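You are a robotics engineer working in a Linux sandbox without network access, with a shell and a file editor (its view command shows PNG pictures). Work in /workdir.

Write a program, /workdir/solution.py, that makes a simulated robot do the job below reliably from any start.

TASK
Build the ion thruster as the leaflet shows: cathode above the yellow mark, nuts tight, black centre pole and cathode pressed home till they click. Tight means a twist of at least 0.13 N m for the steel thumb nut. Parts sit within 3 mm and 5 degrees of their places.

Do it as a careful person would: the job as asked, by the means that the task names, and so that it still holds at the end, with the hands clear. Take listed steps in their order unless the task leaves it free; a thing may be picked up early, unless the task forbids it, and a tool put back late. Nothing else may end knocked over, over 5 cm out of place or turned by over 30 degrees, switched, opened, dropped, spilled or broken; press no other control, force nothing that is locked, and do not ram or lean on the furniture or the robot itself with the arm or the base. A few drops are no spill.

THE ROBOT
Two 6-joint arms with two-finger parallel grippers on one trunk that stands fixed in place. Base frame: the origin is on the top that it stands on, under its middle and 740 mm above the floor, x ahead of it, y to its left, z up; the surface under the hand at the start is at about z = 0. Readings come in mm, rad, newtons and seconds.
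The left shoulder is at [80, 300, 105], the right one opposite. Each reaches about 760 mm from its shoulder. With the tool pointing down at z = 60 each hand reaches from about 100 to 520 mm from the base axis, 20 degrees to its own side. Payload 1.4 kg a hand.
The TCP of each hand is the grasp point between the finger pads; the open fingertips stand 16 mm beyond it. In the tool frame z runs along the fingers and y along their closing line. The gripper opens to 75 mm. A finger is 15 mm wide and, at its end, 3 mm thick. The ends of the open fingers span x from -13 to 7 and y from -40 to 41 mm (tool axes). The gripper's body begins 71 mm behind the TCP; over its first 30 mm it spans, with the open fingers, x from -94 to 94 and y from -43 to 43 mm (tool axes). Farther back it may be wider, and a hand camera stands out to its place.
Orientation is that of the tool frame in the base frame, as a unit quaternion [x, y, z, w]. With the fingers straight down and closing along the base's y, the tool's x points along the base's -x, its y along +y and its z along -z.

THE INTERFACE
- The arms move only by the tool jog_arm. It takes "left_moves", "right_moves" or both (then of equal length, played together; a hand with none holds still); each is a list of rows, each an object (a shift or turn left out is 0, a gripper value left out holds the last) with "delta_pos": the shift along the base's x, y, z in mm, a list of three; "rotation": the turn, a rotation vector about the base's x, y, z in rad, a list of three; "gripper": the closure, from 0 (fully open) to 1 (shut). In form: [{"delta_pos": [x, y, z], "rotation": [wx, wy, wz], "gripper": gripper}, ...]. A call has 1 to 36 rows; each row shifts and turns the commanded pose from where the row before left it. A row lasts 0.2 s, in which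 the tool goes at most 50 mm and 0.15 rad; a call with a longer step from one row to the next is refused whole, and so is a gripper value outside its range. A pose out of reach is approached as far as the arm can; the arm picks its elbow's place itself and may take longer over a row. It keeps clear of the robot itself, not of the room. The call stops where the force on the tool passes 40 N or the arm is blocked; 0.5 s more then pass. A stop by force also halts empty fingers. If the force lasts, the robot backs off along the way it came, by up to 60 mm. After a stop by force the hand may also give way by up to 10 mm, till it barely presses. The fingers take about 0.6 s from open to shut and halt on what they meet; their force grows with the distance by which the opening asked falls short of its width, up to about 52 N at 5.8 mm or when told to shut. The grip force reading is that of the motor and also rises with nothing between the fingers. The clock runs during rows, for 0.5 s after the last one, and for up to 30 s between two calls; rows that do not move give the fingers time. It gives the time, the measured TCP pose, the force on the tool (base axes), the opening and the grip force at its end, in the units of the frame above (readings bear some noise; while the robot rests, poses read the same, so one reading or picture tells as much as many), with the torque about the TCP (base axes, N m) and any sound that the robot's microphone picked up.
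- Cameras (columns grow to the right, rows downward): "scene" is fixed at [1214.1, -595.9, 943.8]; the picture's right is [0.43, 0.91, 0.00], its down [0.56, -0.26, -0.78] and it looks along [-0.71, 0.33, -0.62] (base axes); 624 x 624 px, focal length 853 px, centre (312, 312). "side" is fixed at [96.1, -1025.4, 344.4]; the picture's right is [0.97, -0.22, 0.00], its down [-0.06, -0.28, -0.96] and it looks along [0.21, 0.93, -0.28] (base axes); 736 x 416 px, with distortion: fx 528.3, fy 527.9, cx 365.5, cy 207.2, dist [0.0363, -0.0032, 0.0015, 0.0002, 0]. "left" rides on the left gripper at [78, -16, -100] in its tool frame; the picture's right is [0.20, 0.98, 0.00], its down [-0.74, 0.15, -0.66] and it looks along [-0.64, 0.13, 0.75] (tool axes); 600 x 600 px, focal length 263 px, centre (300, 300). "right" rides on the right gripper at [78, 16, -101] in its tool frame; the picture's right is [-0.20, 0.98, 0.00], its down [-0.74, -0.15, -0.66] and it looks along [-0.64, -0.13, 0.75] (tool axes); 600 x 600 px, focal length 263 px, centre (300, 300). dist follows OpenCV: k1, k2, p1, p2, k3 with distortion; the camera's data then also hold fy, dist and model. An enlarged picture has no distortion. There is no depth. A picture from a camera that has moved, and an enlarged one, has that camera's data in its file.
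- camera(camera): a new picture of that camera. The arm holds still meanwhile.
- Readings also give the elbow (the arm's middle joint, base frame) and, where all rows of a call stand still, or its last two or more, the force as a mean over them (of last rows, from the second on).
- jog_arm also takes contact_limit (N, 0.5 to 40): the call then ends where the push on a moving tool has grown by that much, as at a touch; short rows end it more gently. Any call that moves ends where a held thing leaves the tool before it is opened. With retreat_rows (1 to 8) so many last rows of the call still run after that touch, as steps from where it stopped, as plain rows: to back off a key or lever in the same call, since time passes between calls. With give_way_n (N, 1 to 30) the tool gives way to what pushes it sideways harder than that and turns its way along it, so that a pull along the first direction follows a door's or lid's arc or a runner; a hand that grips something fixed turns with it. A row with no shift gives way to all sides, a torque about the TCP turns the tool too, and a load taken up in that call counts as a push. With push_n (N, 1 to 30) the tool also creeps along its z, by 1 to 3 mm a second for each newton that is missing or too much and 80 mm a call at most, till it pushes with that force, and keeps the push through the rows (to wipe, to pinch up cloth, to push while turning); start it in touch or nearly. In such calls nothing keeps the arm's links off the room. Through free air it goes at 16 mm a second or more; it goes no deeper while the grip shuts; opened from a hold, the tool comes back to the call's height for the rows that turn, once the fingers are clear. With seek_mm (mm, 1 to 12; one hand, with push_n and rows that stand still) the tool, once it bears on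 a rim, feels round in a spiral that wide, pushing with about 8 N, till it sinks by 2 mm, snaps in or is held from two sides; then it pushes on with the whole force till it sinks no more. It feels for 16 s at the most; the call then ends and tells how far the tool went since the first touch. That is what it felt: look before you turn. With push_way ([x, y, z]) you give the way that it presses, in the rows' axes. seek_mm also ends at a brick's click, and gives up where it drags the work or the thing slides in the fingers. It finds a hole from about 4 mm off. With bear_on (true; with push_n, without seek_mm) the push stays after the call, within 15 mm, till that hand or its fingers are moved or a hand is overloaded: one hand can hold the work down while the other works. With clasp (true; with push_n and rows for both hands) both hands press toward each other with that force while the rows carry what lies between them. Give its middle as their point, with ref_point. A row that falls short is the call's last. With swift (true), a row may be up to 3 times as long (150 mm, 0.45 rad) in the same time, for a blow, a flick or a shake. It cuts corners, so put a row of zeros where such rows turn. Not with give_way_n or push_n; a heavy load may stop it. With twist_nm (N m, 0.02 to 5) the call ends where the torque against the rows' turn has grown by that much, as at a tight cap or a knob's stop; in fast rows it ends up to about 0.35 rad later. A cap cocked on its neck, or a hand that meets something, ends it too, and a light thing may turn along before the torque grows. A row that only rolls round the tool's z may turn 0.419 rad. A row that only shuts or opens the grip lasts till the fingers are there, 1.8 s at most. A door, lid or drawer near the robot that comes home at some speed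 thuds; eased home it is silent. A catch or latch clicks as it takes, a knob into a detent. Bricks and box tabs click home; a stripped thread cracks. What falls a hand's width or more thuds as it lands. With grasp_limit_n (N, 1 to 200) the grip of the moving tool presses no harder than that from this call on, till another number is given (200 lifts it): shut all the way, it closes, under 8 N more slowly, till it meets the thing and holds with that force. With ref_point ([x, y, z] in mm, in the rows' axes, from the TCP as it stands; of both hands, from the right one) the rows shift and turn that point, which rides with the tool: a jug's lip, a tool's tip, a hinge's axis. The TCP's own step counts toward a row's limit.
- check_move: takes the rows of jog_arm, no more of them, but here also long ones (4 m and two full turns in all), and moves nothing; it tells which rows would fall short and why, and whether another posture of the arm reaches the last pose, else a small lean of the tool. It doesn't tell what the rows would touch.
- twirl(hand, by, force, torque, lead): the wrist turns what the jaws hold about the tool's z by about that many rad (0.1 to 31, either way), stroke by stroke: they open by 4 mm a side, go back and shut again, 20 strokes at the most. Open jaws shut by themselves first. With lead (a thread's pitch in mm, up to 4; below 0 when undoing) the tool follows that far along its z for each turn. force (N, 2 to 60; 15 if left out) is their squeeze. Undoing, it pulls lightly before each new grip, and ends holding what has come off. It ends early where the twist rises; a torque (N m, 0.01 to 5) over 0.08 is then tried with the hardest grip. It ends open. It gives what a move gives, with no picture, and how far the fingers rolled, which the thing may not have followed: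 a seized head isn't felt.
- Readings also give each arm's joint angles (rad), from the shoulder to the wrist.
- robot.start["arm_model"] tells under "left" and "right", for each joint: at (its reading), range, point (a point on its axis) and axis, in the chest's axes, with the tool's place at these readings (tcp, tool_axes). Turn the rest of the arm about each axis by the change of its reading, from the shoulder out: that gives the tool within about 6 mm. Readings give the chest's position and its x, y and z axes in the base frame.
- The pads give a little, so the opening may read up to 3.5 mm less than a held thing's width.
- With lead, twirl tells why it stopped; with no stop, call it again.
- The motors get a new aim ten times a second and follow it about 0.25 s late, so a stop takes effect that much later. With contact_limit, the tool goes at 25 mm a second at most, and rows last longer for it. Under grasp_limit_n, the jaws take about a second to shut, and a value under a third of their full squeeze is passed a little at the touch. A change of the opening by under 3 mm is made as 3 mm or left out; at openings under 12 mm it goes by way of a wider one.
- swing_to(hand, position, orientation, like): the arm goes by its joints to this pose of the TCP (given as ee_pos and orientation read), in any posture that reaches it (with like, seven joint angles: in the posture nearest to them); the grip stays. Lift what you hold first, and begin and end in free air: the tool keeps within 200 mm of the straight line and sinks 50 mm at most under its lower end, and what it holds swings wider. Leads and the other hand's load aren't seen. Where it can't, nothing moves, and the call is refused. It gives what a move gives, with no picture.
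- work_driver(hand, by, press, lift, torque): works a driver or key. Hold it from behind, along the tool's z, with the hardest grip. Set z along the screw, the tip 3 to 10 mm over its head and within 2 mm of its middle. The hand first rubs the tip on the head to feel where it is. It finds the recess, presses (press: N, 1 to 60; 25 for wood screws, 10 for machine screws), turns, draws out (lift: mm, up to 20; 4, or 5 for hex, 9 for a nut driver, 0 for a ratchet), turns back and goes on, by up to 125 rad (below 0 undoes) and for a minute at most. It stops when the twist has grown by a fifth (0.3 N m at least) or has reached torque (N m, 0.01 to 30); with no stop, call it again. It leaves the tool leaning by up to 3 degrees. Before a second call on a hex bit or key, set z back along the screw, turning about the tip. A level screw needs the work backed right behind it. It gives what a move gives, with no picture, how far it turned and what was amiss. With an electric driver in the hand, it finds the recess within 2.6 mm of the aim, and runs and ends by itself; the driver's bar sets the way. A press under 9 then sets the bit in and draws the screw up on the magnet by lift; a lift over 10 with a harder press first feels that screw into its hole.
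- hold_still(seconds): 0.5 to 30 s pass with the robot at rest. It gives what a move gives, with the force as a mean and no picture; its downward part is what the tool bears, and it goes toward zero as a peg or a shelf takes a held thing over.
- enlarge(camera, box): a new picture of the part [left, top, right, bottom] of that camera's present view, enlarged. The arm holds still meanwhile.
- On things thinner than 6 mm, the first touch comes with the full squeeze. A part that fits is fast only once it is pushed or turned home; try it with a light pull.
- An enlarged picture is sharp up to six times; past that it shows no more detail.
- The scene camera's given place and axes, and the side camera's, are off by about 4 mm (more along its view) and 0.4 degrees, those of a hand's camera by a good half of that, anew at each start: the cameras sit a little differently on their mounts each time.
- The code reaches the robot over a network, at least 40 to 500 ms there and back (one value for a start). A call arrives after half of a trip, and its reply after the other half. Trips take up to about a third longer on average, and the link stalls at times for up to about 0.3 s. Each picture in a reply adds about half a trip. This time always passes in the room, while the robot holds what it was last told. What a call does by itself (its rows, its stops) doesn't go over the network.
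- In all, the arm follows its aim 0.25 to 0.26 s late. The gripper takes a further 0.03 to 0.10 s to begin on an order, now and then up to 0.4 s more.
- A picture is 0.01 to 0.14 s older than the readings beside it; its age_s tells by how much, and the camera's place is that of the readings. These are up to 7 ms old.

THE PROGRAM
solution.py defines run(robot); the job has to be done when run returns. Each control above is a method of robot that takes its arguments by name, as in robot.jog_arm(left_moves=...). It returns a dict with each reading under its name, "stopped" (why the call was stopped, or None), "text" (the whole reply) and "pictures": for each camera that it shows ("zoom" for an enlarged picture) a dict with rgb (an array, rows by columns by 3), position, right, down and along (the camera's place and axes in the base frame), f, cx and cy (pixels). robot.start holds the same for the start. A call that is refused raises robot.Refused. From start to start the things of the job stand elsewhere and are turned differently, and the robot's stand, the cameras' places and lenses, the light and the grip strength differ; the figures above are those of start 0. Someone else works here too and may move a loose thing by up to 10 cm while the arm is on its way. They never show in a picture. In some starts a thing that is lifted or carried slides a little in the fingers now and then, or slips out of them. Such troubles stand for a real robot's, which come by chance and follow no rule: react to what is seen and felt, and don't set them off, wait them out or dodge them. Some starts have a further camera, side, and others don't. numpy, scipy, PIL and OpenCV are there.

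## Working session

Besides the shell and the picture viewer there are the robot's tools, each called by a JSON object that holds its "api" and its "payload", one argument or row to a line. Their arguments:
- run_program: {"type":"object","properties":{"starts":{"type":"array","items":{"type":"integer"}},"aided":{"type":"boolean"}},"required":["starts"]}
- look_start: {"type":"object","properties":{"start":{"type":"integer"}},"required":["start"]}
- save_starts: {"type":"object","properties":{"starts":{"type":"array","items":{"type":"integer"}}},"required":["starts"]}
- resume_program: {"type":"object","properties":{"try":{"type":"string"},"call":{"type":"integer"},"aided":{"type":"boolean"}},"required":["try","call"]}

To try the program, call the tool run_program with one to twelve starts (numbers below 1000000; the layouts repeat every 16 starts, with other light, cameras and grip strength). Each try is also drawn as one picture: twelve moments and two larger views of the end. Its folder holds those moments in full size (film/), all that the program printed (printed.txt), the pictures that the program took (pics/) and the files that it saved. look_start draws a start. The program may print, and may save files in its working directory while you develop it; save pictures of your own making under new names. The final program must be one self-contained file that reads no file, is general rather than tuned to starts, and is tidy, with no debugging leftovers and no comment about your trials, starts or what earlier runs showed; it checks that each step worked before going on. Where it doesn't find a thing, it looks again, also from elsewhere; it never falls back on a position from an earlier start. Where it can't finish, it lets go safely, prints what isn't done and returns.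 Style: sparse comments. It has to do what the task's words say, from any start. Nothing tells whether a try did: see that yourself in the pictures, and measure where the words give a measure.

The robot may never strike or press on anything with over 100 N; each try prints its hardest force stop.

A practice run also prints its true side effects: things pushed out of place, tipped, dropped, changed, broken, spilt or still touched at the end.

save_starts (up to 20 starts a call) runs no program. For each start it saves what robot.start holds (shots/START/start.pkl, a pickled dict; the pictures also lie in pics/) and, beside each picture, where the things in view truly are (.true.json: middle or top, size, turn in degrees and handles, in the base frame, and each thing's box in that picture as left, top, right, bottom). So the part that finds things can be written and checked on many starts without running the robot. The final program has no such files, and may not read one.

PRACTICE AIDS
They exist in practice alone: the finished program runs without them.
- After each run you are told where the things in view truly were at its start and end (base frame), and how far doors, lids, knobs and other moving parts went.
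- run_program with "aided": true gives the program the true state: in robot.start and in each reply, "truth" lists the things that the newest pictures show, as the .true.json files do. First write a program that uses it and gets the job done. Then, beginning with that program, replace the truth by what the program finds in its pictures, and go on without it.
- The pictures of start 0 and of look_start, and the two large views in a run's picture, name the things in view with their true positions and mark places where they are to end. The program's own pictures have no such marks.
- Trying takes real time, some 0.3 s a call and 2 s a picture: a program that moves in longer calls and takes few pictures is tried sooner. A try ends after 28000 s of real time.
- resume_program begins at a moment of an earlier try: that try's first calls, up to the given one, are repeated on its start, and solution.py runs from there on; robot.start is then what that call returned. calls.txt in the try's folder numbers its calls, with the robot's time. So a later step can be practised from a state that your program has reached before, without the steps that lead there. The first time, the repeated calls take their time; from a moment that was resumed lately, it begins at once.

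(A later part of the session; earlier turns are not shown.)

View /workdir/pics/a.png

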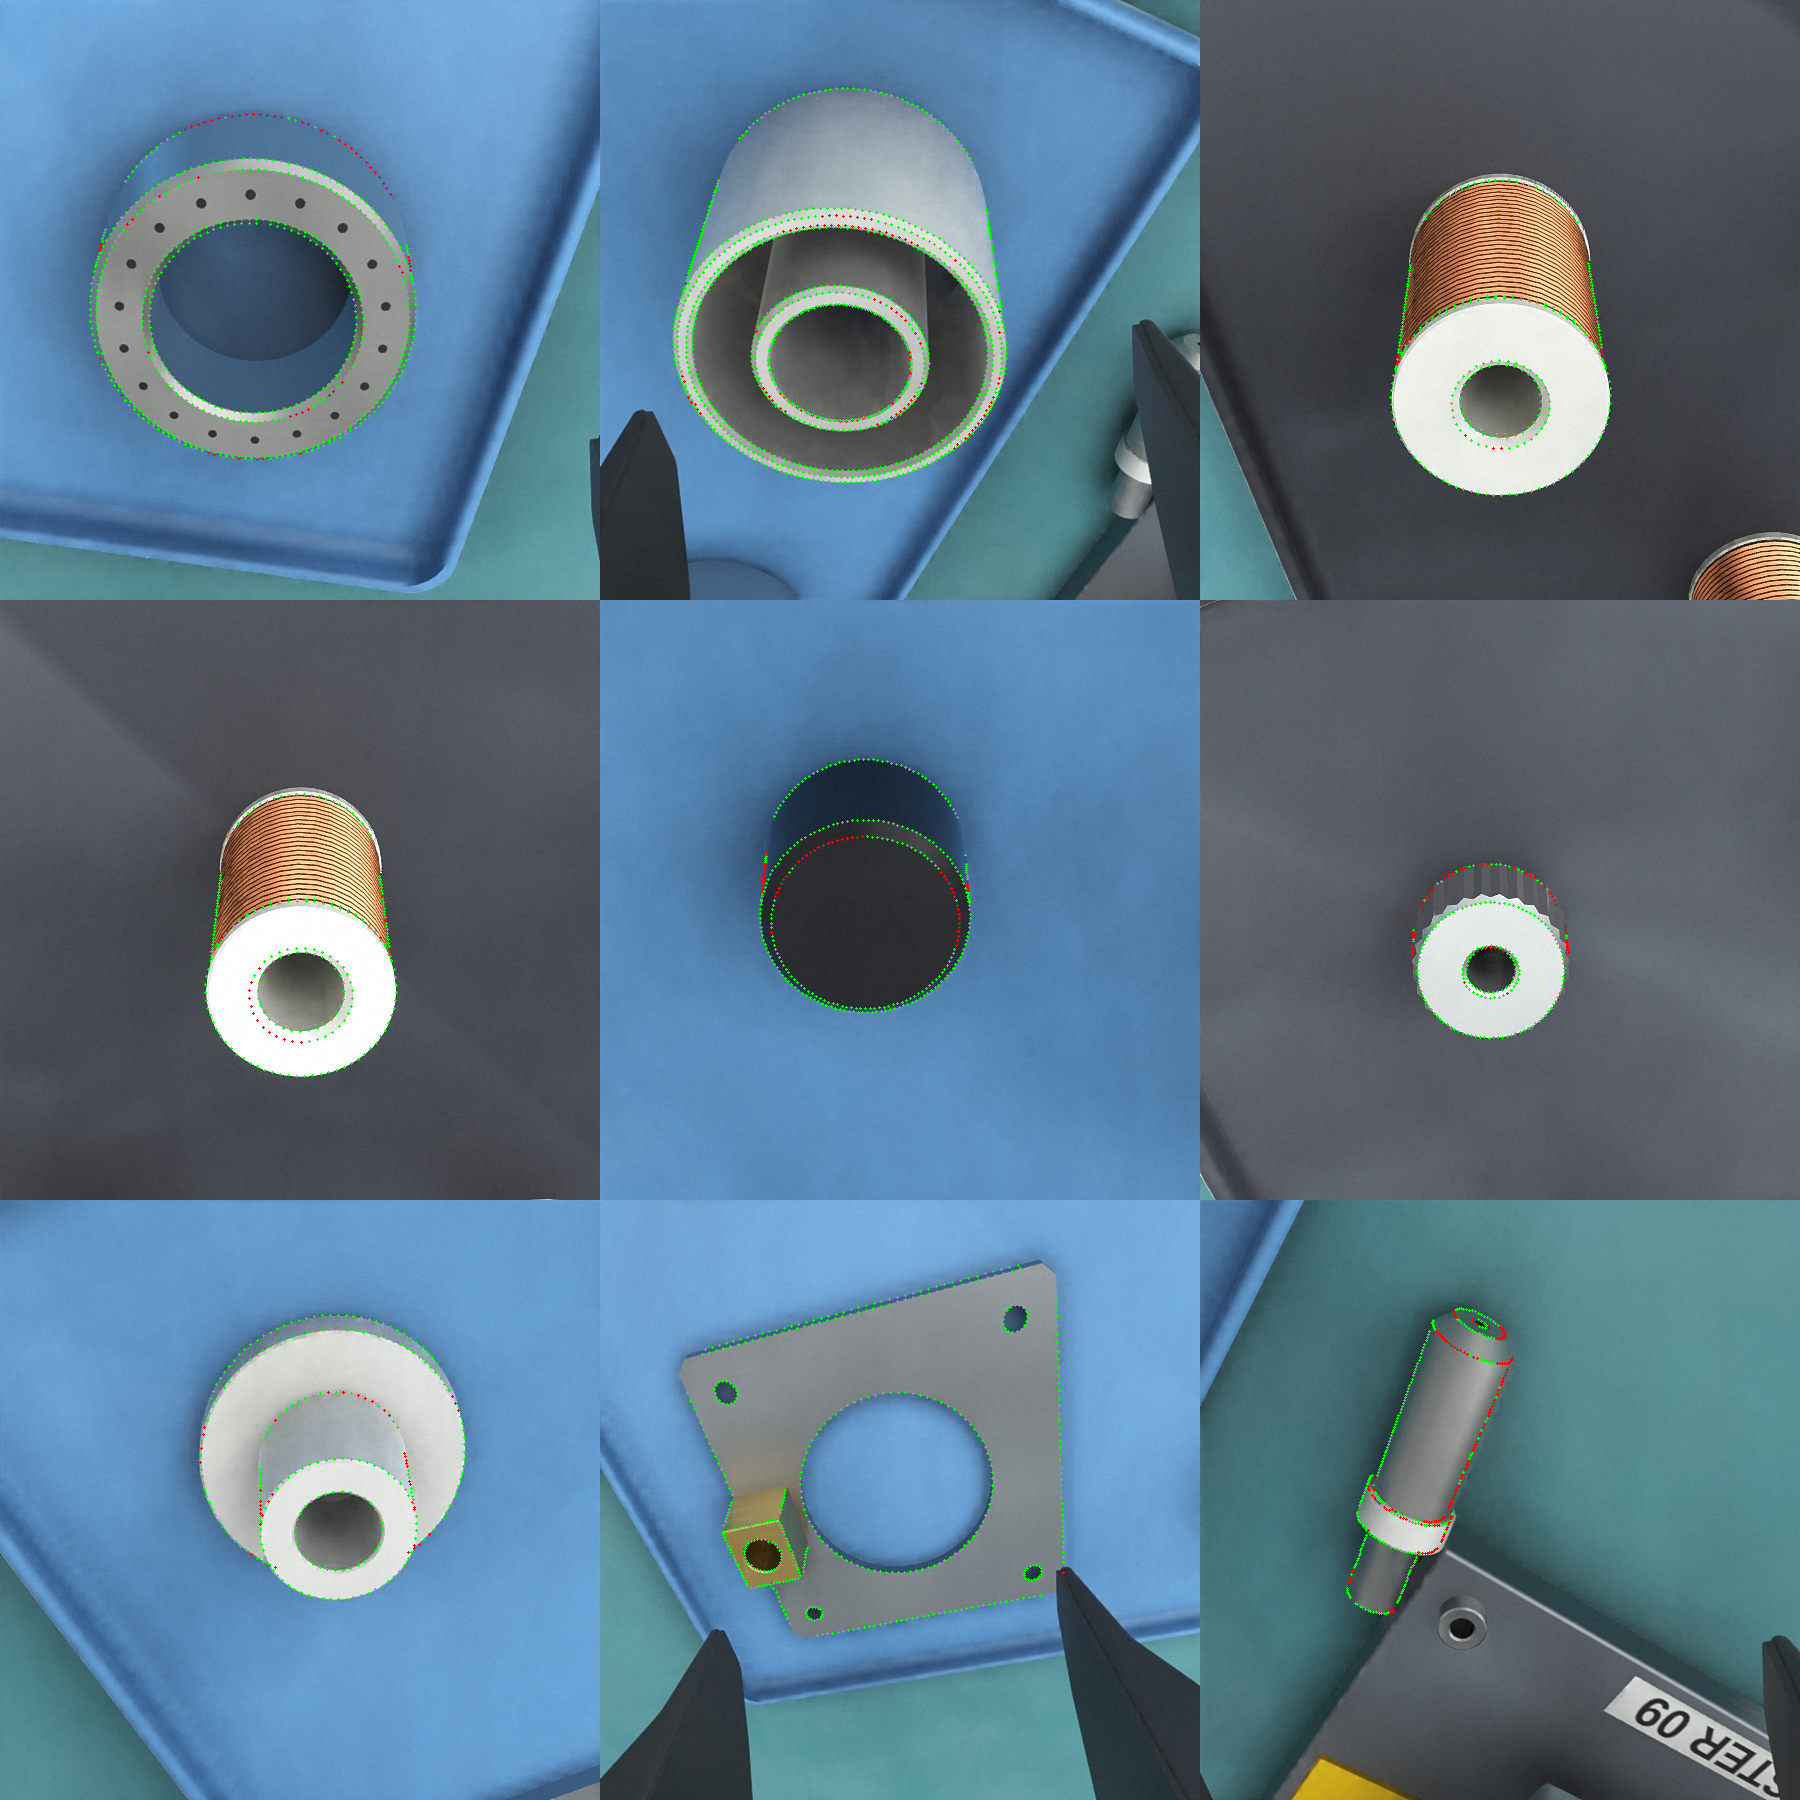

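```bash
cd /workdir; ls -la . src dev runs; cat src/a_geometry.py
```

```text
.:
total 40
drwxr-xr-x  8 agent agent 4096 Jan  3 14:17 .
drwxr-xr-x 22 root  root  4096 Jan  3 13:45 ..
drwxr-xr-x  2 agent agent 4096 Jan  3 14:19 dev
drwxr-xr-x  2 agent agent 4096 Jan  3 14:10 pics
drwxr-xr-x  8 agent agent 4096 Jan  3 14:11 runs
drwxr-xr-x 18 agent agent 4096 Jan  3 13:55 shots
-rw-r--r--  1 agent agent 2271 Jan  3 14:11 solution.py
drwxr-xr-x  2 agent agent 4096 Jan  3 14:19 src
drwxr-xr-x  3 agent agent 4096 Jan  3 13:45 start0

dev:
total 104
drwxr-xr-x 2 agent agent  4096 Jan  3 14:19 .
drwxr-xr-x 8 agent agent  4096 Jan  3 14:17 ..
-rw-r--r-- 1 agent agent 13564 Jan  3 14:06 V.pkl
-rw-r--r-- 1 agent agent  6168 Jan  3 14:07 V2.pkl
-rw-r--r-- 1 agent agent  2457 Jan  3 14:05 ba0.py
-rw-r--r-- 1 agent agent  2679 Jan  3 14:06 core0.py
-rw-r--r-- 1 agent agent   792 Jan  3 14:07 err1.py
-rw-r--r-- 1 agent agent  1697 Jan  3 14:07 err2.py
-rw-r--r-- 1 agent agent   921 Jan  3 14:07 err3.py
-rw-r--r-- 1 agent agent  1153 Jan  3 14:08 err4.py
-rw-r--r-- 1 agent agent  1400 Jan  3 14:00 exp_base.py
-rw-r--r-- 1 agent agent  1131 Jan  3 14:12 fing1.py
-rw-r--r-- 1 agent agent  1068 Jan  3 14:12 fing2.py
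-rw-r--r-- 1 agent agent  3034 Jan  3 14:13 fing3.py
-rw-r--r-- 1 agent agent  3829 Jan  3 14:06 fixdim.py
-rw-r--r-- 1 agent agent  1162 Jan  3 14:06 fixdim2.py
-rw-r--r-- 1 agent agent  1712 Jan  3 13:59 kin0.py
-rw-r--r-- 1 agent agent  1422 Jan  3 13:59 lay.py
-rw-r--r-- 1 agent agent  2539 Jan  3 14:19 lib.py
-rw-r--r-- 1 agent agent  2197 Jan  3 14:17 partdim.py
-rw-r--r-- 1 agent agent  3334 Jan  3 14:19 partdim2.py
-rw-r--r-- 1 agent agent   320 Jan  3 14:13 t.py

runs:
total 32
drwxr-xr-x 8 agent agent 4096 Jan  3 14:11 .
drwxr-xr-x 8 agent agent 4096 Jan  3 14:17 ..
drwxr-xr-x 4 agent agent 4096 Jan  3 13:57 002_start3
drwxr-xr-x 3 agent agent 4096 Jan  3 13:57 003_start3
drwxr-xr-x 4 agent agent 4096 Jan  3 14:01 004_start3
drwxr-xr-x 4 agent agent 4096 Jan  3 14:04 005_start3
drwxr-xr-x 4 agent agent 4096 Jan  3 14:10 006_start3
drwxr-xr-x 4 agent agent 4096 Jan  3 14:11 007_start0

src:
total 24
drwxr-xr-x 2 agent agent 4096 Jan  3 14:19 .
drwxr-xr-x 8 agent agent 4096 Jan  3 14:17 ..
-rw-r--r-- 1 agent agent 6327 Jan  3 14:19 a_geometry.py
-rw-r--r-- 1 agent agent 7361 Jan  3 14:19 c_vision.py
"""Builds the ion thruster. Lengths are in mm, angles in rad, poses are 4x4 matrices."""
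from functools import cache

import cv2
import numpy as np
from numpy.linalg import inv, norm
from scipy.spatial import ConvexHull
from scipy.spatial.transform import Rotation

DEG = np.pi / 180
UP = np.array([0.0, 0.0, 1.0])
DOWN = np.diag([-1.0, 1.0, -1.0, 1.0])
CORNERS = ((1, 1), (-1, 1), (-1, -1), (1, -1))


class Trouble(Exception):
    """A step did not work."""


# ---------------------------------------------------------------- geometry

def frame(R=np.eye(3), p=(0, 0, 0)):
    T = np.eye(4)
    T[:3, :3], T[:3, 3] = R, p
    return T


def shift(x, y, z):
    return frame(p=(x, y, z))


def turn(x, y, z):
    return frame(Rotation.from_rotvec([x, y, z]).as_matrix())


def yaw(a):
    return turn(0, 0, a)


def nudge(e):
    return frame(Rotation.from_rotvec(e[3:]).as_matrix(), e[:3])


def offset(T):
    return np.r_[T[:3, 3], Rotation.from_matrix(T[:3, :3]).as_rotvec()]


def apply(T, P):
    return np.asarray(P) @ T[:3, :3].T + T[:3, 3]


def unit(v):
    return v / (norm(v, axis=-1, keepdims=True) + 1e-12)


def skew(v):
    return np.cross(np.eye(3), v)


def heading(v):
    return np.arctan2(v[1], v[0])


def wrap(a):
    return (a + np.pi) % (2 * np.pi) - np.pi


def spread(move, tilt):
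    return np.diag(np.r_[np.ones(3) * move, np.ones(3) * tilt] ** 2)


class Cylinder:
    def __init__(self, r, z0, z1, x=0.0, y=0.0):
        self.r, self.z0, self.z1, self.xy = r, z0, z1, np.array([x, y])

    def distance(self, P):
        out = norm(P[:, :2] - self.xy, axis=1) - self.r
        off = np.maximum(self.z0 - P[:, 2], P[:, 2] - self.z1)
        return np.where((out > 0) & (off > 0), np.hypot(out, off), np.maximum(out, off))

    def crosses(self, P, D, grow):
        o = P[:, :2] - self.xy
        a, b = (D[:, :2] ** 2).sum(1) + 1e-9, (o * D[:, :2]).sum(1)
        w = np.sqrt(np.maximum(b * b - a * ((o * o).sum(1) - (self.r + grow) ** 2), 0))
        t = (np.array([[self.z0 - grow], [self.z1 + grow]]) - P[:, 2]) / (D[:, 2] + 1e-9)
        return np.maximum((-b - w) / a, t.min(0)).clip(0) < np.minimum((w - b) / a, t.max(0)).clip(None, 1)

    def points(self, step):
        rings = np.linspace(self.z0, self.z1, 2 + int((self.z1 - self.z0) / step))
        return np.vstack([circle(self.r, z, *self.xy, step=step)[0] for z in rings])


class Hull:
    def __init__(self, corners):
        self.corners = np.array(corners, float)
        self.hull = ConvexHull(self.corners)
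        planes = np.unique(self.hull.equations.round(6), axis=0)
        self.n, self.d = planes[:, :3], planes[:, 3]

    def distance(self, P):
        return (P @ self.n.T + self.d).max(1)

    def crosses(self, P, D, grow):
        rate = D @ self.n.T + 1e-9
        t = (grow - P @ self.n.T - self.d) / rate
        return np.where(rate < 0, t, 0).max(1).clip(0) < np.where(rate > 0, t, 1).min(1).clip(None, 1)

    def points(self, step):
        found = [self.corners]
        for a, b, c in self.corners[self.hull.simplices]:
            n = 1 + int(1.5 * max(norm(b - a), norm(c - a), norm(c - b)) / step)
            u, v = np.nonzero(np.add.outer(np.arange(n + 1), np.arange(n + 1)) <= n)
            found.append(a + np.outer(u / n, b - a) + np.outer(v / n, c - a))
        P = np.vstack(found)
        return P[np.unique(np.floor(P / step), axis=0, return_index=True)[1]]


def box(x0, x1, y0, y1, z0, z1):
    return Hull([(x, y, z) for x in (x0, x1) for y in (y0, y1) for z in (z0, z1)])


def circle(r, z, x=0.0, y=0.0, step=2.0):
    n = max(10, int(2 * np.pi * r / step))
    a = (np.arange(n) + 0.5) * 2 * np.pi / n
    c, s = np.cos(a), np.sin(a)
    return np.c_[x + r * c, y + r * s, z + 0 * a], np.c_[-s, c, 0 * a]


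def line(a, b, step=2.0):
    a, b = np.array(a, float), np.array(b, float)
    n = max(2, int(norm(b - a) / step))
    return a + np.outer((np.arange(n) + 1) / (n + 1), b - a), np.tile(unit(b - a), (n, 1))


def rectangle(x0, x1, y0, y1, z, step=2.0):
    c = [(x0, y0, z), (x1, y0, z), (x1, y1, z), (x0, y1, z)]
    return joined([line(c[i - 1], c[i], step) for i in range(4)])


def joined(edges):
    return np.vstack([e[0] for e in edges]), np.vstack([e[1] for e in edges])


class Shape:
    """Solids hide and collide; edges, rims and the outlines of flanks are sought in pictures.

    A rim (r, z, out, up) is a circle that shows only where its face, with that normal, does.
    """

    def __init__(self, solids, edges=(), rims=(), flanks=(), step=2.0):
        self.solids, self.edges, self.rims, self.flanks, self.step = solids, list(edges), rims, flanks, step
        self.points = np.vstack([s.points(4.0) for s in solids])
        self.lo, self.hi = self.points.min(0), self.points.max(0)
        self.middle, self.radius = (self.lo + self.hi) / 2, norm(self.hi - self.lo) / 2

    def outline(self, eye):
        edges = list(self.edges)
        for r, z, out, up in self.rims:
            P, D = circle(r, z, step=self.step)
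            shows = (unit(eye - P) * unit(np.c_[P[:, :2] * out / r, np.full(len(P), up)])).sum(1) > 0.12
            edges.append((P[shows], D[shows]))
        for c in self.flanks:
            view = eye[:2] - c.xy
            half = np.arccos(min(1.0, c.r / (norm(view) + 1e-9)))
            for a in heading(view) + np.array([half, -half]) if half else ():
                xy = c.xy + c.r * np.array([np.cos(a), np.sin(a)])
                edges.append(line([*xy, c.z0], [*xy, c.z1], self.step))
        return joined(edges)

    def hides(self, P, eye, grow):
        return np.any([s.crosses(P, eye - P, grow) for s in self.solids], axis=0)

    def distance(self, P):
        return np.min([s.distance(P) for s in self.solids], axis=0)


class Body:
    def __init__(self, kind, shape, pose):
        self.kind, self.shape, self.pose = kind, shape, pose

    @property
    def middle(self):
        return apply(self.pose, self.shape.middle)

    def hides(self, P, eye, grow):
        back = inv(self.pose)
        return self.shape.hides(apply(back, P), apply(back, eye), grow)

    def clearance(self, P, limit=15.0):
        Q = apply(inv(self.pose), P)
        Q = Q[np.all((Q > self.shape.lo - limit) & (Q < self.shape.hi + limit), axis=1)]
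        return min(limit, self.shape.distance(Q).min()) if len(Q) else limit
```

```bash
cd /workdir; cat src/c_vision.py; cat dev/lib.py
```

```text
# ---------------------------------------------------------------- pictures

class Picture:
    def __init__(self, data):
        self.rgb, self.f = data["rgb"], data["f"]
        self.centre = np.array([data["cx"], data["cy"]]) - 0.5
        axes = np.array([data["right"], data["down"], data["along"]]).T
        self.pose = self.read_pose = frame(Rotation.from_matrix(axes).as_matrix(), data["position"])
        self.soft = cv2.GaussianBlur(self.rgb.astype(np.float32), (0, 0), 0.8)
        self.grain = max(2.0, 3 * float(np.median(np.abs(self.soft[2::4] - self.soft[1:-1:4]))))
        self.hand, self.fields = [], {}

    @property
    def eye(self):
        return self.pose[:3, 3]

    def project(self, P):
        Q = apply(inv(self.pose), P)
        return Q[..., :2] / np.maximum(Q[..., 2:], 1.0) * self.f + self.centre

    def tangents(self, P, D):
        uv = self.project(P)
        return uv, unit(self.project(P + 0.1 * D) - uv)

    def on_level(self, uv, z):
        ray = np.concatenate([(uv - self.centre) / self.f, np.ones_like(uv[..., :1])], -1) @ self.pose[:3, :3].T
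        return self.eye + ray * (z - self.eye[2]) / np.minimum(ray[..., 2:], -1e-3)

    def inside(self, uv, rim=4):
        return np.all((uv > rim) & (uv < np.array(self.rgb.shape[1::-1]) - 1 - rim), axis=-1)

    def sees(self, P, blockers=(), grow=1.0):
        seen = self.inside(self.project(P))
        for b in [*self.hand, *blockers]:
            if seen.any():
                seen[seen] = ~b.hides(P[seen], self.eye, grow)
        return seen

    def colours(self, P):
        return sample(self.soft, self.project(P))

    def field(self, blur):
        """Edge directions as doubled angles, of about unit length on a clear edge."""
        if blur not in self.fields:
            self.fields[blur] = direction_field(cv2.GaussianBlur(self.soft, (0, 0), blur / 2), self.grain, blur)
        return self.fields[blur]


def sample(image, uv):
    flat = uv.reshape(-1, uv.shape[-2] if uv.ndim > 1 else 1, 2).astype(np.float32)
    rows = [cv2.remap(image, flat[i:i + 30000], None, cv2.INTER_LINEAR, borderMode=cv2.BORDER_REPLICATE)
            for i in range(0, len(flat), 30000)]
    return np.concatenate(rows).reshape(uv.shape[:-1] + image.shape[2:])


def direction_field(image, grain, blur):
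    gx, gy = (cv2.Sobel(image, cv2.CV_32F, *d, scale=1 / 8) for d in ((1, 0), (0, 1)))
    xx, yy, xy = (gx * gx).mean(2), (gy * gy).mean(2), (gx * gy).mean(2)
    energy = xx + yy
    floor = (1.5 * grain) ** 2 / max(1.0, blur) + 0.25 * cv2.dilate(energy, np.ones((1 + 2 * int(blur + 1),) * 2))
    return cv2.GaussianBlur(np.dstack([yy - xx, -2 * xy]) / (energy + floor)[..., None], (0, 0), blur / 2)


def support(pic, uv, t, blur):
    """How well the picture's edges run along the tangents t at the points uv."""
    g = sample(pic.field(blur), uv)
    return (g[..., 0] * (t[..., 0] ** 2 - t[..., 1] ** 2) + g[..., 1] * 2 * t[..., 0] * t[..., 1]) * pic.inside(uv)


def peaks(score, size, least, most):
    rows, cols = np.nonzero((score >= cv2.dilate(score, np.ones((size, size)))) & (score > least))
    order = np.argsort(-score[rows, cols])[:most]
    return rows[order], cols[order]


def edges_across(pic, uv, t, reach):
    """Offsets and strengths of the strongest edges on the normal through each point."""
    n = np.c_[t[:, 1], -t[:, 0]]
    s = np.arange(-reach - 1.5, reach + 1.6, 0.5)
    strips = np.array([sample(pic.soft, uv[:, None] + s[:, None] * n[:, None] + k * t[:, None]) for k in (-1.5, 0, 1.5)])
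    mean = strips.mean(0)
    g = np.sqrt(((mean[:, 2:] - mean[:, :-2]) ** 2).mean(2))
    along = np.sqrt(((strips[2] - strips[0]) ** 2).mean(2))[:, 2:-2] / 3
    a, b, c = g[:, :-2], g[:, 1:-1], g[:, 2:]
    peak = (b > a) & (b >= c) & (b > pic.grain) & (along < 0.5 * b)
    at = s[2:-2] + 0.25 * (a - c) / np.minimum(a - 2 * b + c, -1e-6)
    best = np.argsort(-b * peak, axis=1)[:, :5]
    strength = np.take_along_axis(b * peak, best, 1)
    return np.where(strength > 0, np.take_along_axis(at, best, 1), 1e3), strength


def visible_edges(pic, body, blockers):
    P, D = body.shape.outline(apply(inv(body.pose), pic.eye))
    W = apply(body.pose, P)
    seen = pic.sees(W, blockers) & ~body.hides(W, pic.eye, -0.15)
    return P[seen], D[seen]


def image_rates(pic, pose, P, n):
    """Pixels along n that the body's points P move per mm and rad of the body, in its own axes."""
    M = inv(pic.pose) @ pose
    Q = apply(M, P)
    g = (np.c_[n, -(n * Q[:, :2]).sum(1) / Q[:, 2]] * pic.f / Q[:, 2:]) @ M[:3, :3]
    return np.c_[g, np.cross(P, g)]


class Fit:
    def __init__(self, pose, info=None, score=0.0, count=0):
        self.pose, self.info, self.score, self.count = pose, info, score, count


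def settle(pic, body, start, cov, blockers, width):
    """Slides the body's edges onto the picture's, from the pose start, with the body's pose as the prior."""
    pose, prior = start, inv(cov)
    for wide, narrow in ((width, width / 2), (width / 2, 1.0), (1.2, 0.6)):
        P, D = visible_edges(pic, Body(body.kind, body.shape, pose), blockers)
        if len(P) < 12:
            return Fit(body.pose)
        uv, t = pic.tangents(apply(pose, P), D @ pose[:3, :3].T)
        at, strength = edges_across(pic, uv, t, np.ceil(2.5 * wide))
        J = image_rates(pic, pose, P, np.c_[t[:, 1], -t[:, 0]])
        away, e = offset(inv(body.pose) @ pose), np.zeros(6)
        trust = np.sqrt(strength / (strength.max(1, keepdims=True) + 3 * pic.grain))
        for sigma in np.geomspace(wide, narrow, 8):
            r = at - (J @ e)[:, None]
            w = trust * np.exp(-0.5 * (r / sigma) ** 2)
            w *= min(1.0, 60 / len(P)) / (w.sum(1, keepdims=True) + 0.1) / (0.8 * sigma) ** 2
            info = J.T @ (J * w.sum(1, keepdims=True))
            e += np.linalg.solve(info + prior, J.T @ (w * r).sum(1) - prior @ (away + e))
        pose = pose @ nudge(e)
    hits = np.abs(at - (J @ e)[:, None]).min(1) < 1.1
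    return Fit(pose, info, hits.mean(), len(P))


def fit(pic, body, cov, blockers=(), tries=3):
    """The pose near the body's, within cov, at which its edges best match the picture."""
    P, D = visible_edges(pic, body, blockers)
    if len(P) < 12:
        return Fit(body.pose)
    uv, t = pic.tangents(apply(body.pose, P), D @ body.pose[:3, :3].T)
    J = np.array([image_rates(pic, body.pose, P, np.tile(n, (len(P), 1))) for n in np.eye(2)])
    mean = J.mean(1)
    sway = mean @ cov @ mean.T
    reach = min(90.0, 3 * np.sqrt(np.linalg.eigvalsh(sway)[1]) + 2)
    gain = cov @ mean.T @ inv(sway + 0.1 * np.eye(2))
    rest = J - mean[:, None]
    width = np.clip(np.sqrt(np.einsum("kni,ij,knj->", rest, cov - gain @ mean @ cov, rest) / len(P)), 2.0, 6.0)
    blur = 2 if max(width, reach / 12) < 3 else 4
    steps = np.arange(-reach, reach + 1, blur / 2)
    grid = np.stack(np.meshgrid(steps, steps), -1)
    few = slice(None, None, 1 + len(P) // 150)
    score = support(pic, uv[few] + grid[..., None, :], t[few], blur).mean(-1)
    score *= np.exp(-0.02 * ((grid @ inv(sway + 4 * np.eye(2))) * grid).sum(-1))
    starts = [grid[r, c] for r, c in zip(*peaks(score.astype(np.float32), 5, 0.6 * score.max(), tries))]
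    fits = [settle(pic, body, body.pose @ nudge(gain @ s), cov, blockers, width) for s in starts]
    return max(fits, key=lambda f: f.score, default=Fit(body.pose))


import pickle,json,glob,sys,time
for _f in sorted(glob.glob('/workdir/src/*.py')): exec(compile(open(_f).read(),_f,'exec'))
np.set_printoptions(precision=2,suppress=True,linewidth=200)
def overlay(pic,body,blockers=(),k=1,im=None):
    if im is None: im=cv2.resize(pic.rgb,None,fx=k,fy=k,interpolation=cv2.INTER_CUBIC)
    P,D=visible_edges(pic,body,blockers)
    if len(P)<2: return im
    uv,t=pic.tangents(apply(body.pose,P),D@body.pose[:3,:3].T);at,_=edges_across(pic,uv,t,3)
    for q,o in zip(uv,np.abs(at).min(1)): cv2.circle(im,tuple(np.round((q+.5)*k-.5).astype(int)),1,(0,255,0) if o<1.1 else (255,0,0),-1)
    return im
def sheet(ims,n,name='a',scale=1):
    h=max(i.shape[0] for i in ims);w=max(i.shape[1] for i in ims);out=np.zeros((h*((len(ims)+n-1)//n),w*n,3),np.uint8)
    for i,im in enumerate(ims): out[i//n*h:i//n*h+im.shape[0],i%n*w:i%n*w+im.shape[1]]=im
    if scale!=1: out=cv2.resize(out,None,fx=scale,fy=scale,interpolation=cv2.INTER_AREA)
    cv2.imwrite(f'/workdir/pics/{name}.png',out[...,::-1])
def fit_dims(make,D,views,fixed,cov,sig=(3,2,1.5,1.2,1,.8,.7,.6,.6),blockers=lambda k:()):
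    names=list(D);d=np.array([D[k] for k in names],float);d0=d.copy();nd=len(d);poses=[v[1] for v in views];mk=lambda d:make(**dict(zip(names,d)))
    for s in sig:
        sh=mk(d);shs=[mk(d+1e-4*u) for u in np.eye(nd)];H=np.eye(nd)*2;g=2*(d0-d);sc=[]
        for k,(pic,p0) in enumerate(views):
            f=settle(pic,Body('',sh,poses[k]),poses[k],cov,blockers(k),2*s);T=poses[k]=f.pose;sc.append(f.score);eye=apply(inv(T),pic.eye)
            P,Dn=sh.outline(eye);W=apply(T,P);ok=pic.sees(W,blockers(k))&~Body('',sh,T).hides(W,pic.eye,-.15)
            uv,t=pic.tangents(W[ok],Dn[ok]@T[:3,:3].T);at,st=edges_across(pic,uv,t,np.ceil(3*s));A=image_rates(pic,T,P[ok],np.c_[t[:,1],-t[:,0]])
            Ps=[q.outline(eye)[0] for q in shs];B=np.array([(((Q-P)[ok]/1e-4)*A[:,:3]).sum(1) if len(Q)==len(P) and np.abs(Q-P).max()<.01 else 0*A[:,0] for Q in Ps]).T
            w=np.sqrt(st/(st.max(1,keepdims=True)+6))*np.exp(-.5*(at/s)**2);w/=w.sum(1,keepdims=True)+.1;W1=w.sum(1);r=(w*at).sum(1)/(W1+1e-9);q=np.sqrt(W1)
            A=np.vstack([A*q[:,None],np.diag([.01,.01,.01,1,1,1])]);B=np.vstack([B*q[:,None],np.zeros((6,nd))]);r=np.r_[r*q,np.zeros(6)]
            Q=np.linalg.qr(A)[0];B=B-Q@(Q.T@B);H+=B.T@B;g+=B.T@r
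        for nme in fixed: i=names.index(nme);H[i,i]+=1e8;g[i]+=1e8*(d0[i]-d[i])
        d=d+np.linalg.solve(H,g)
    print({k:float(round(v,2)) for k,v in zip(names,d)},np.array(sc))
    return mk(d),poses
```

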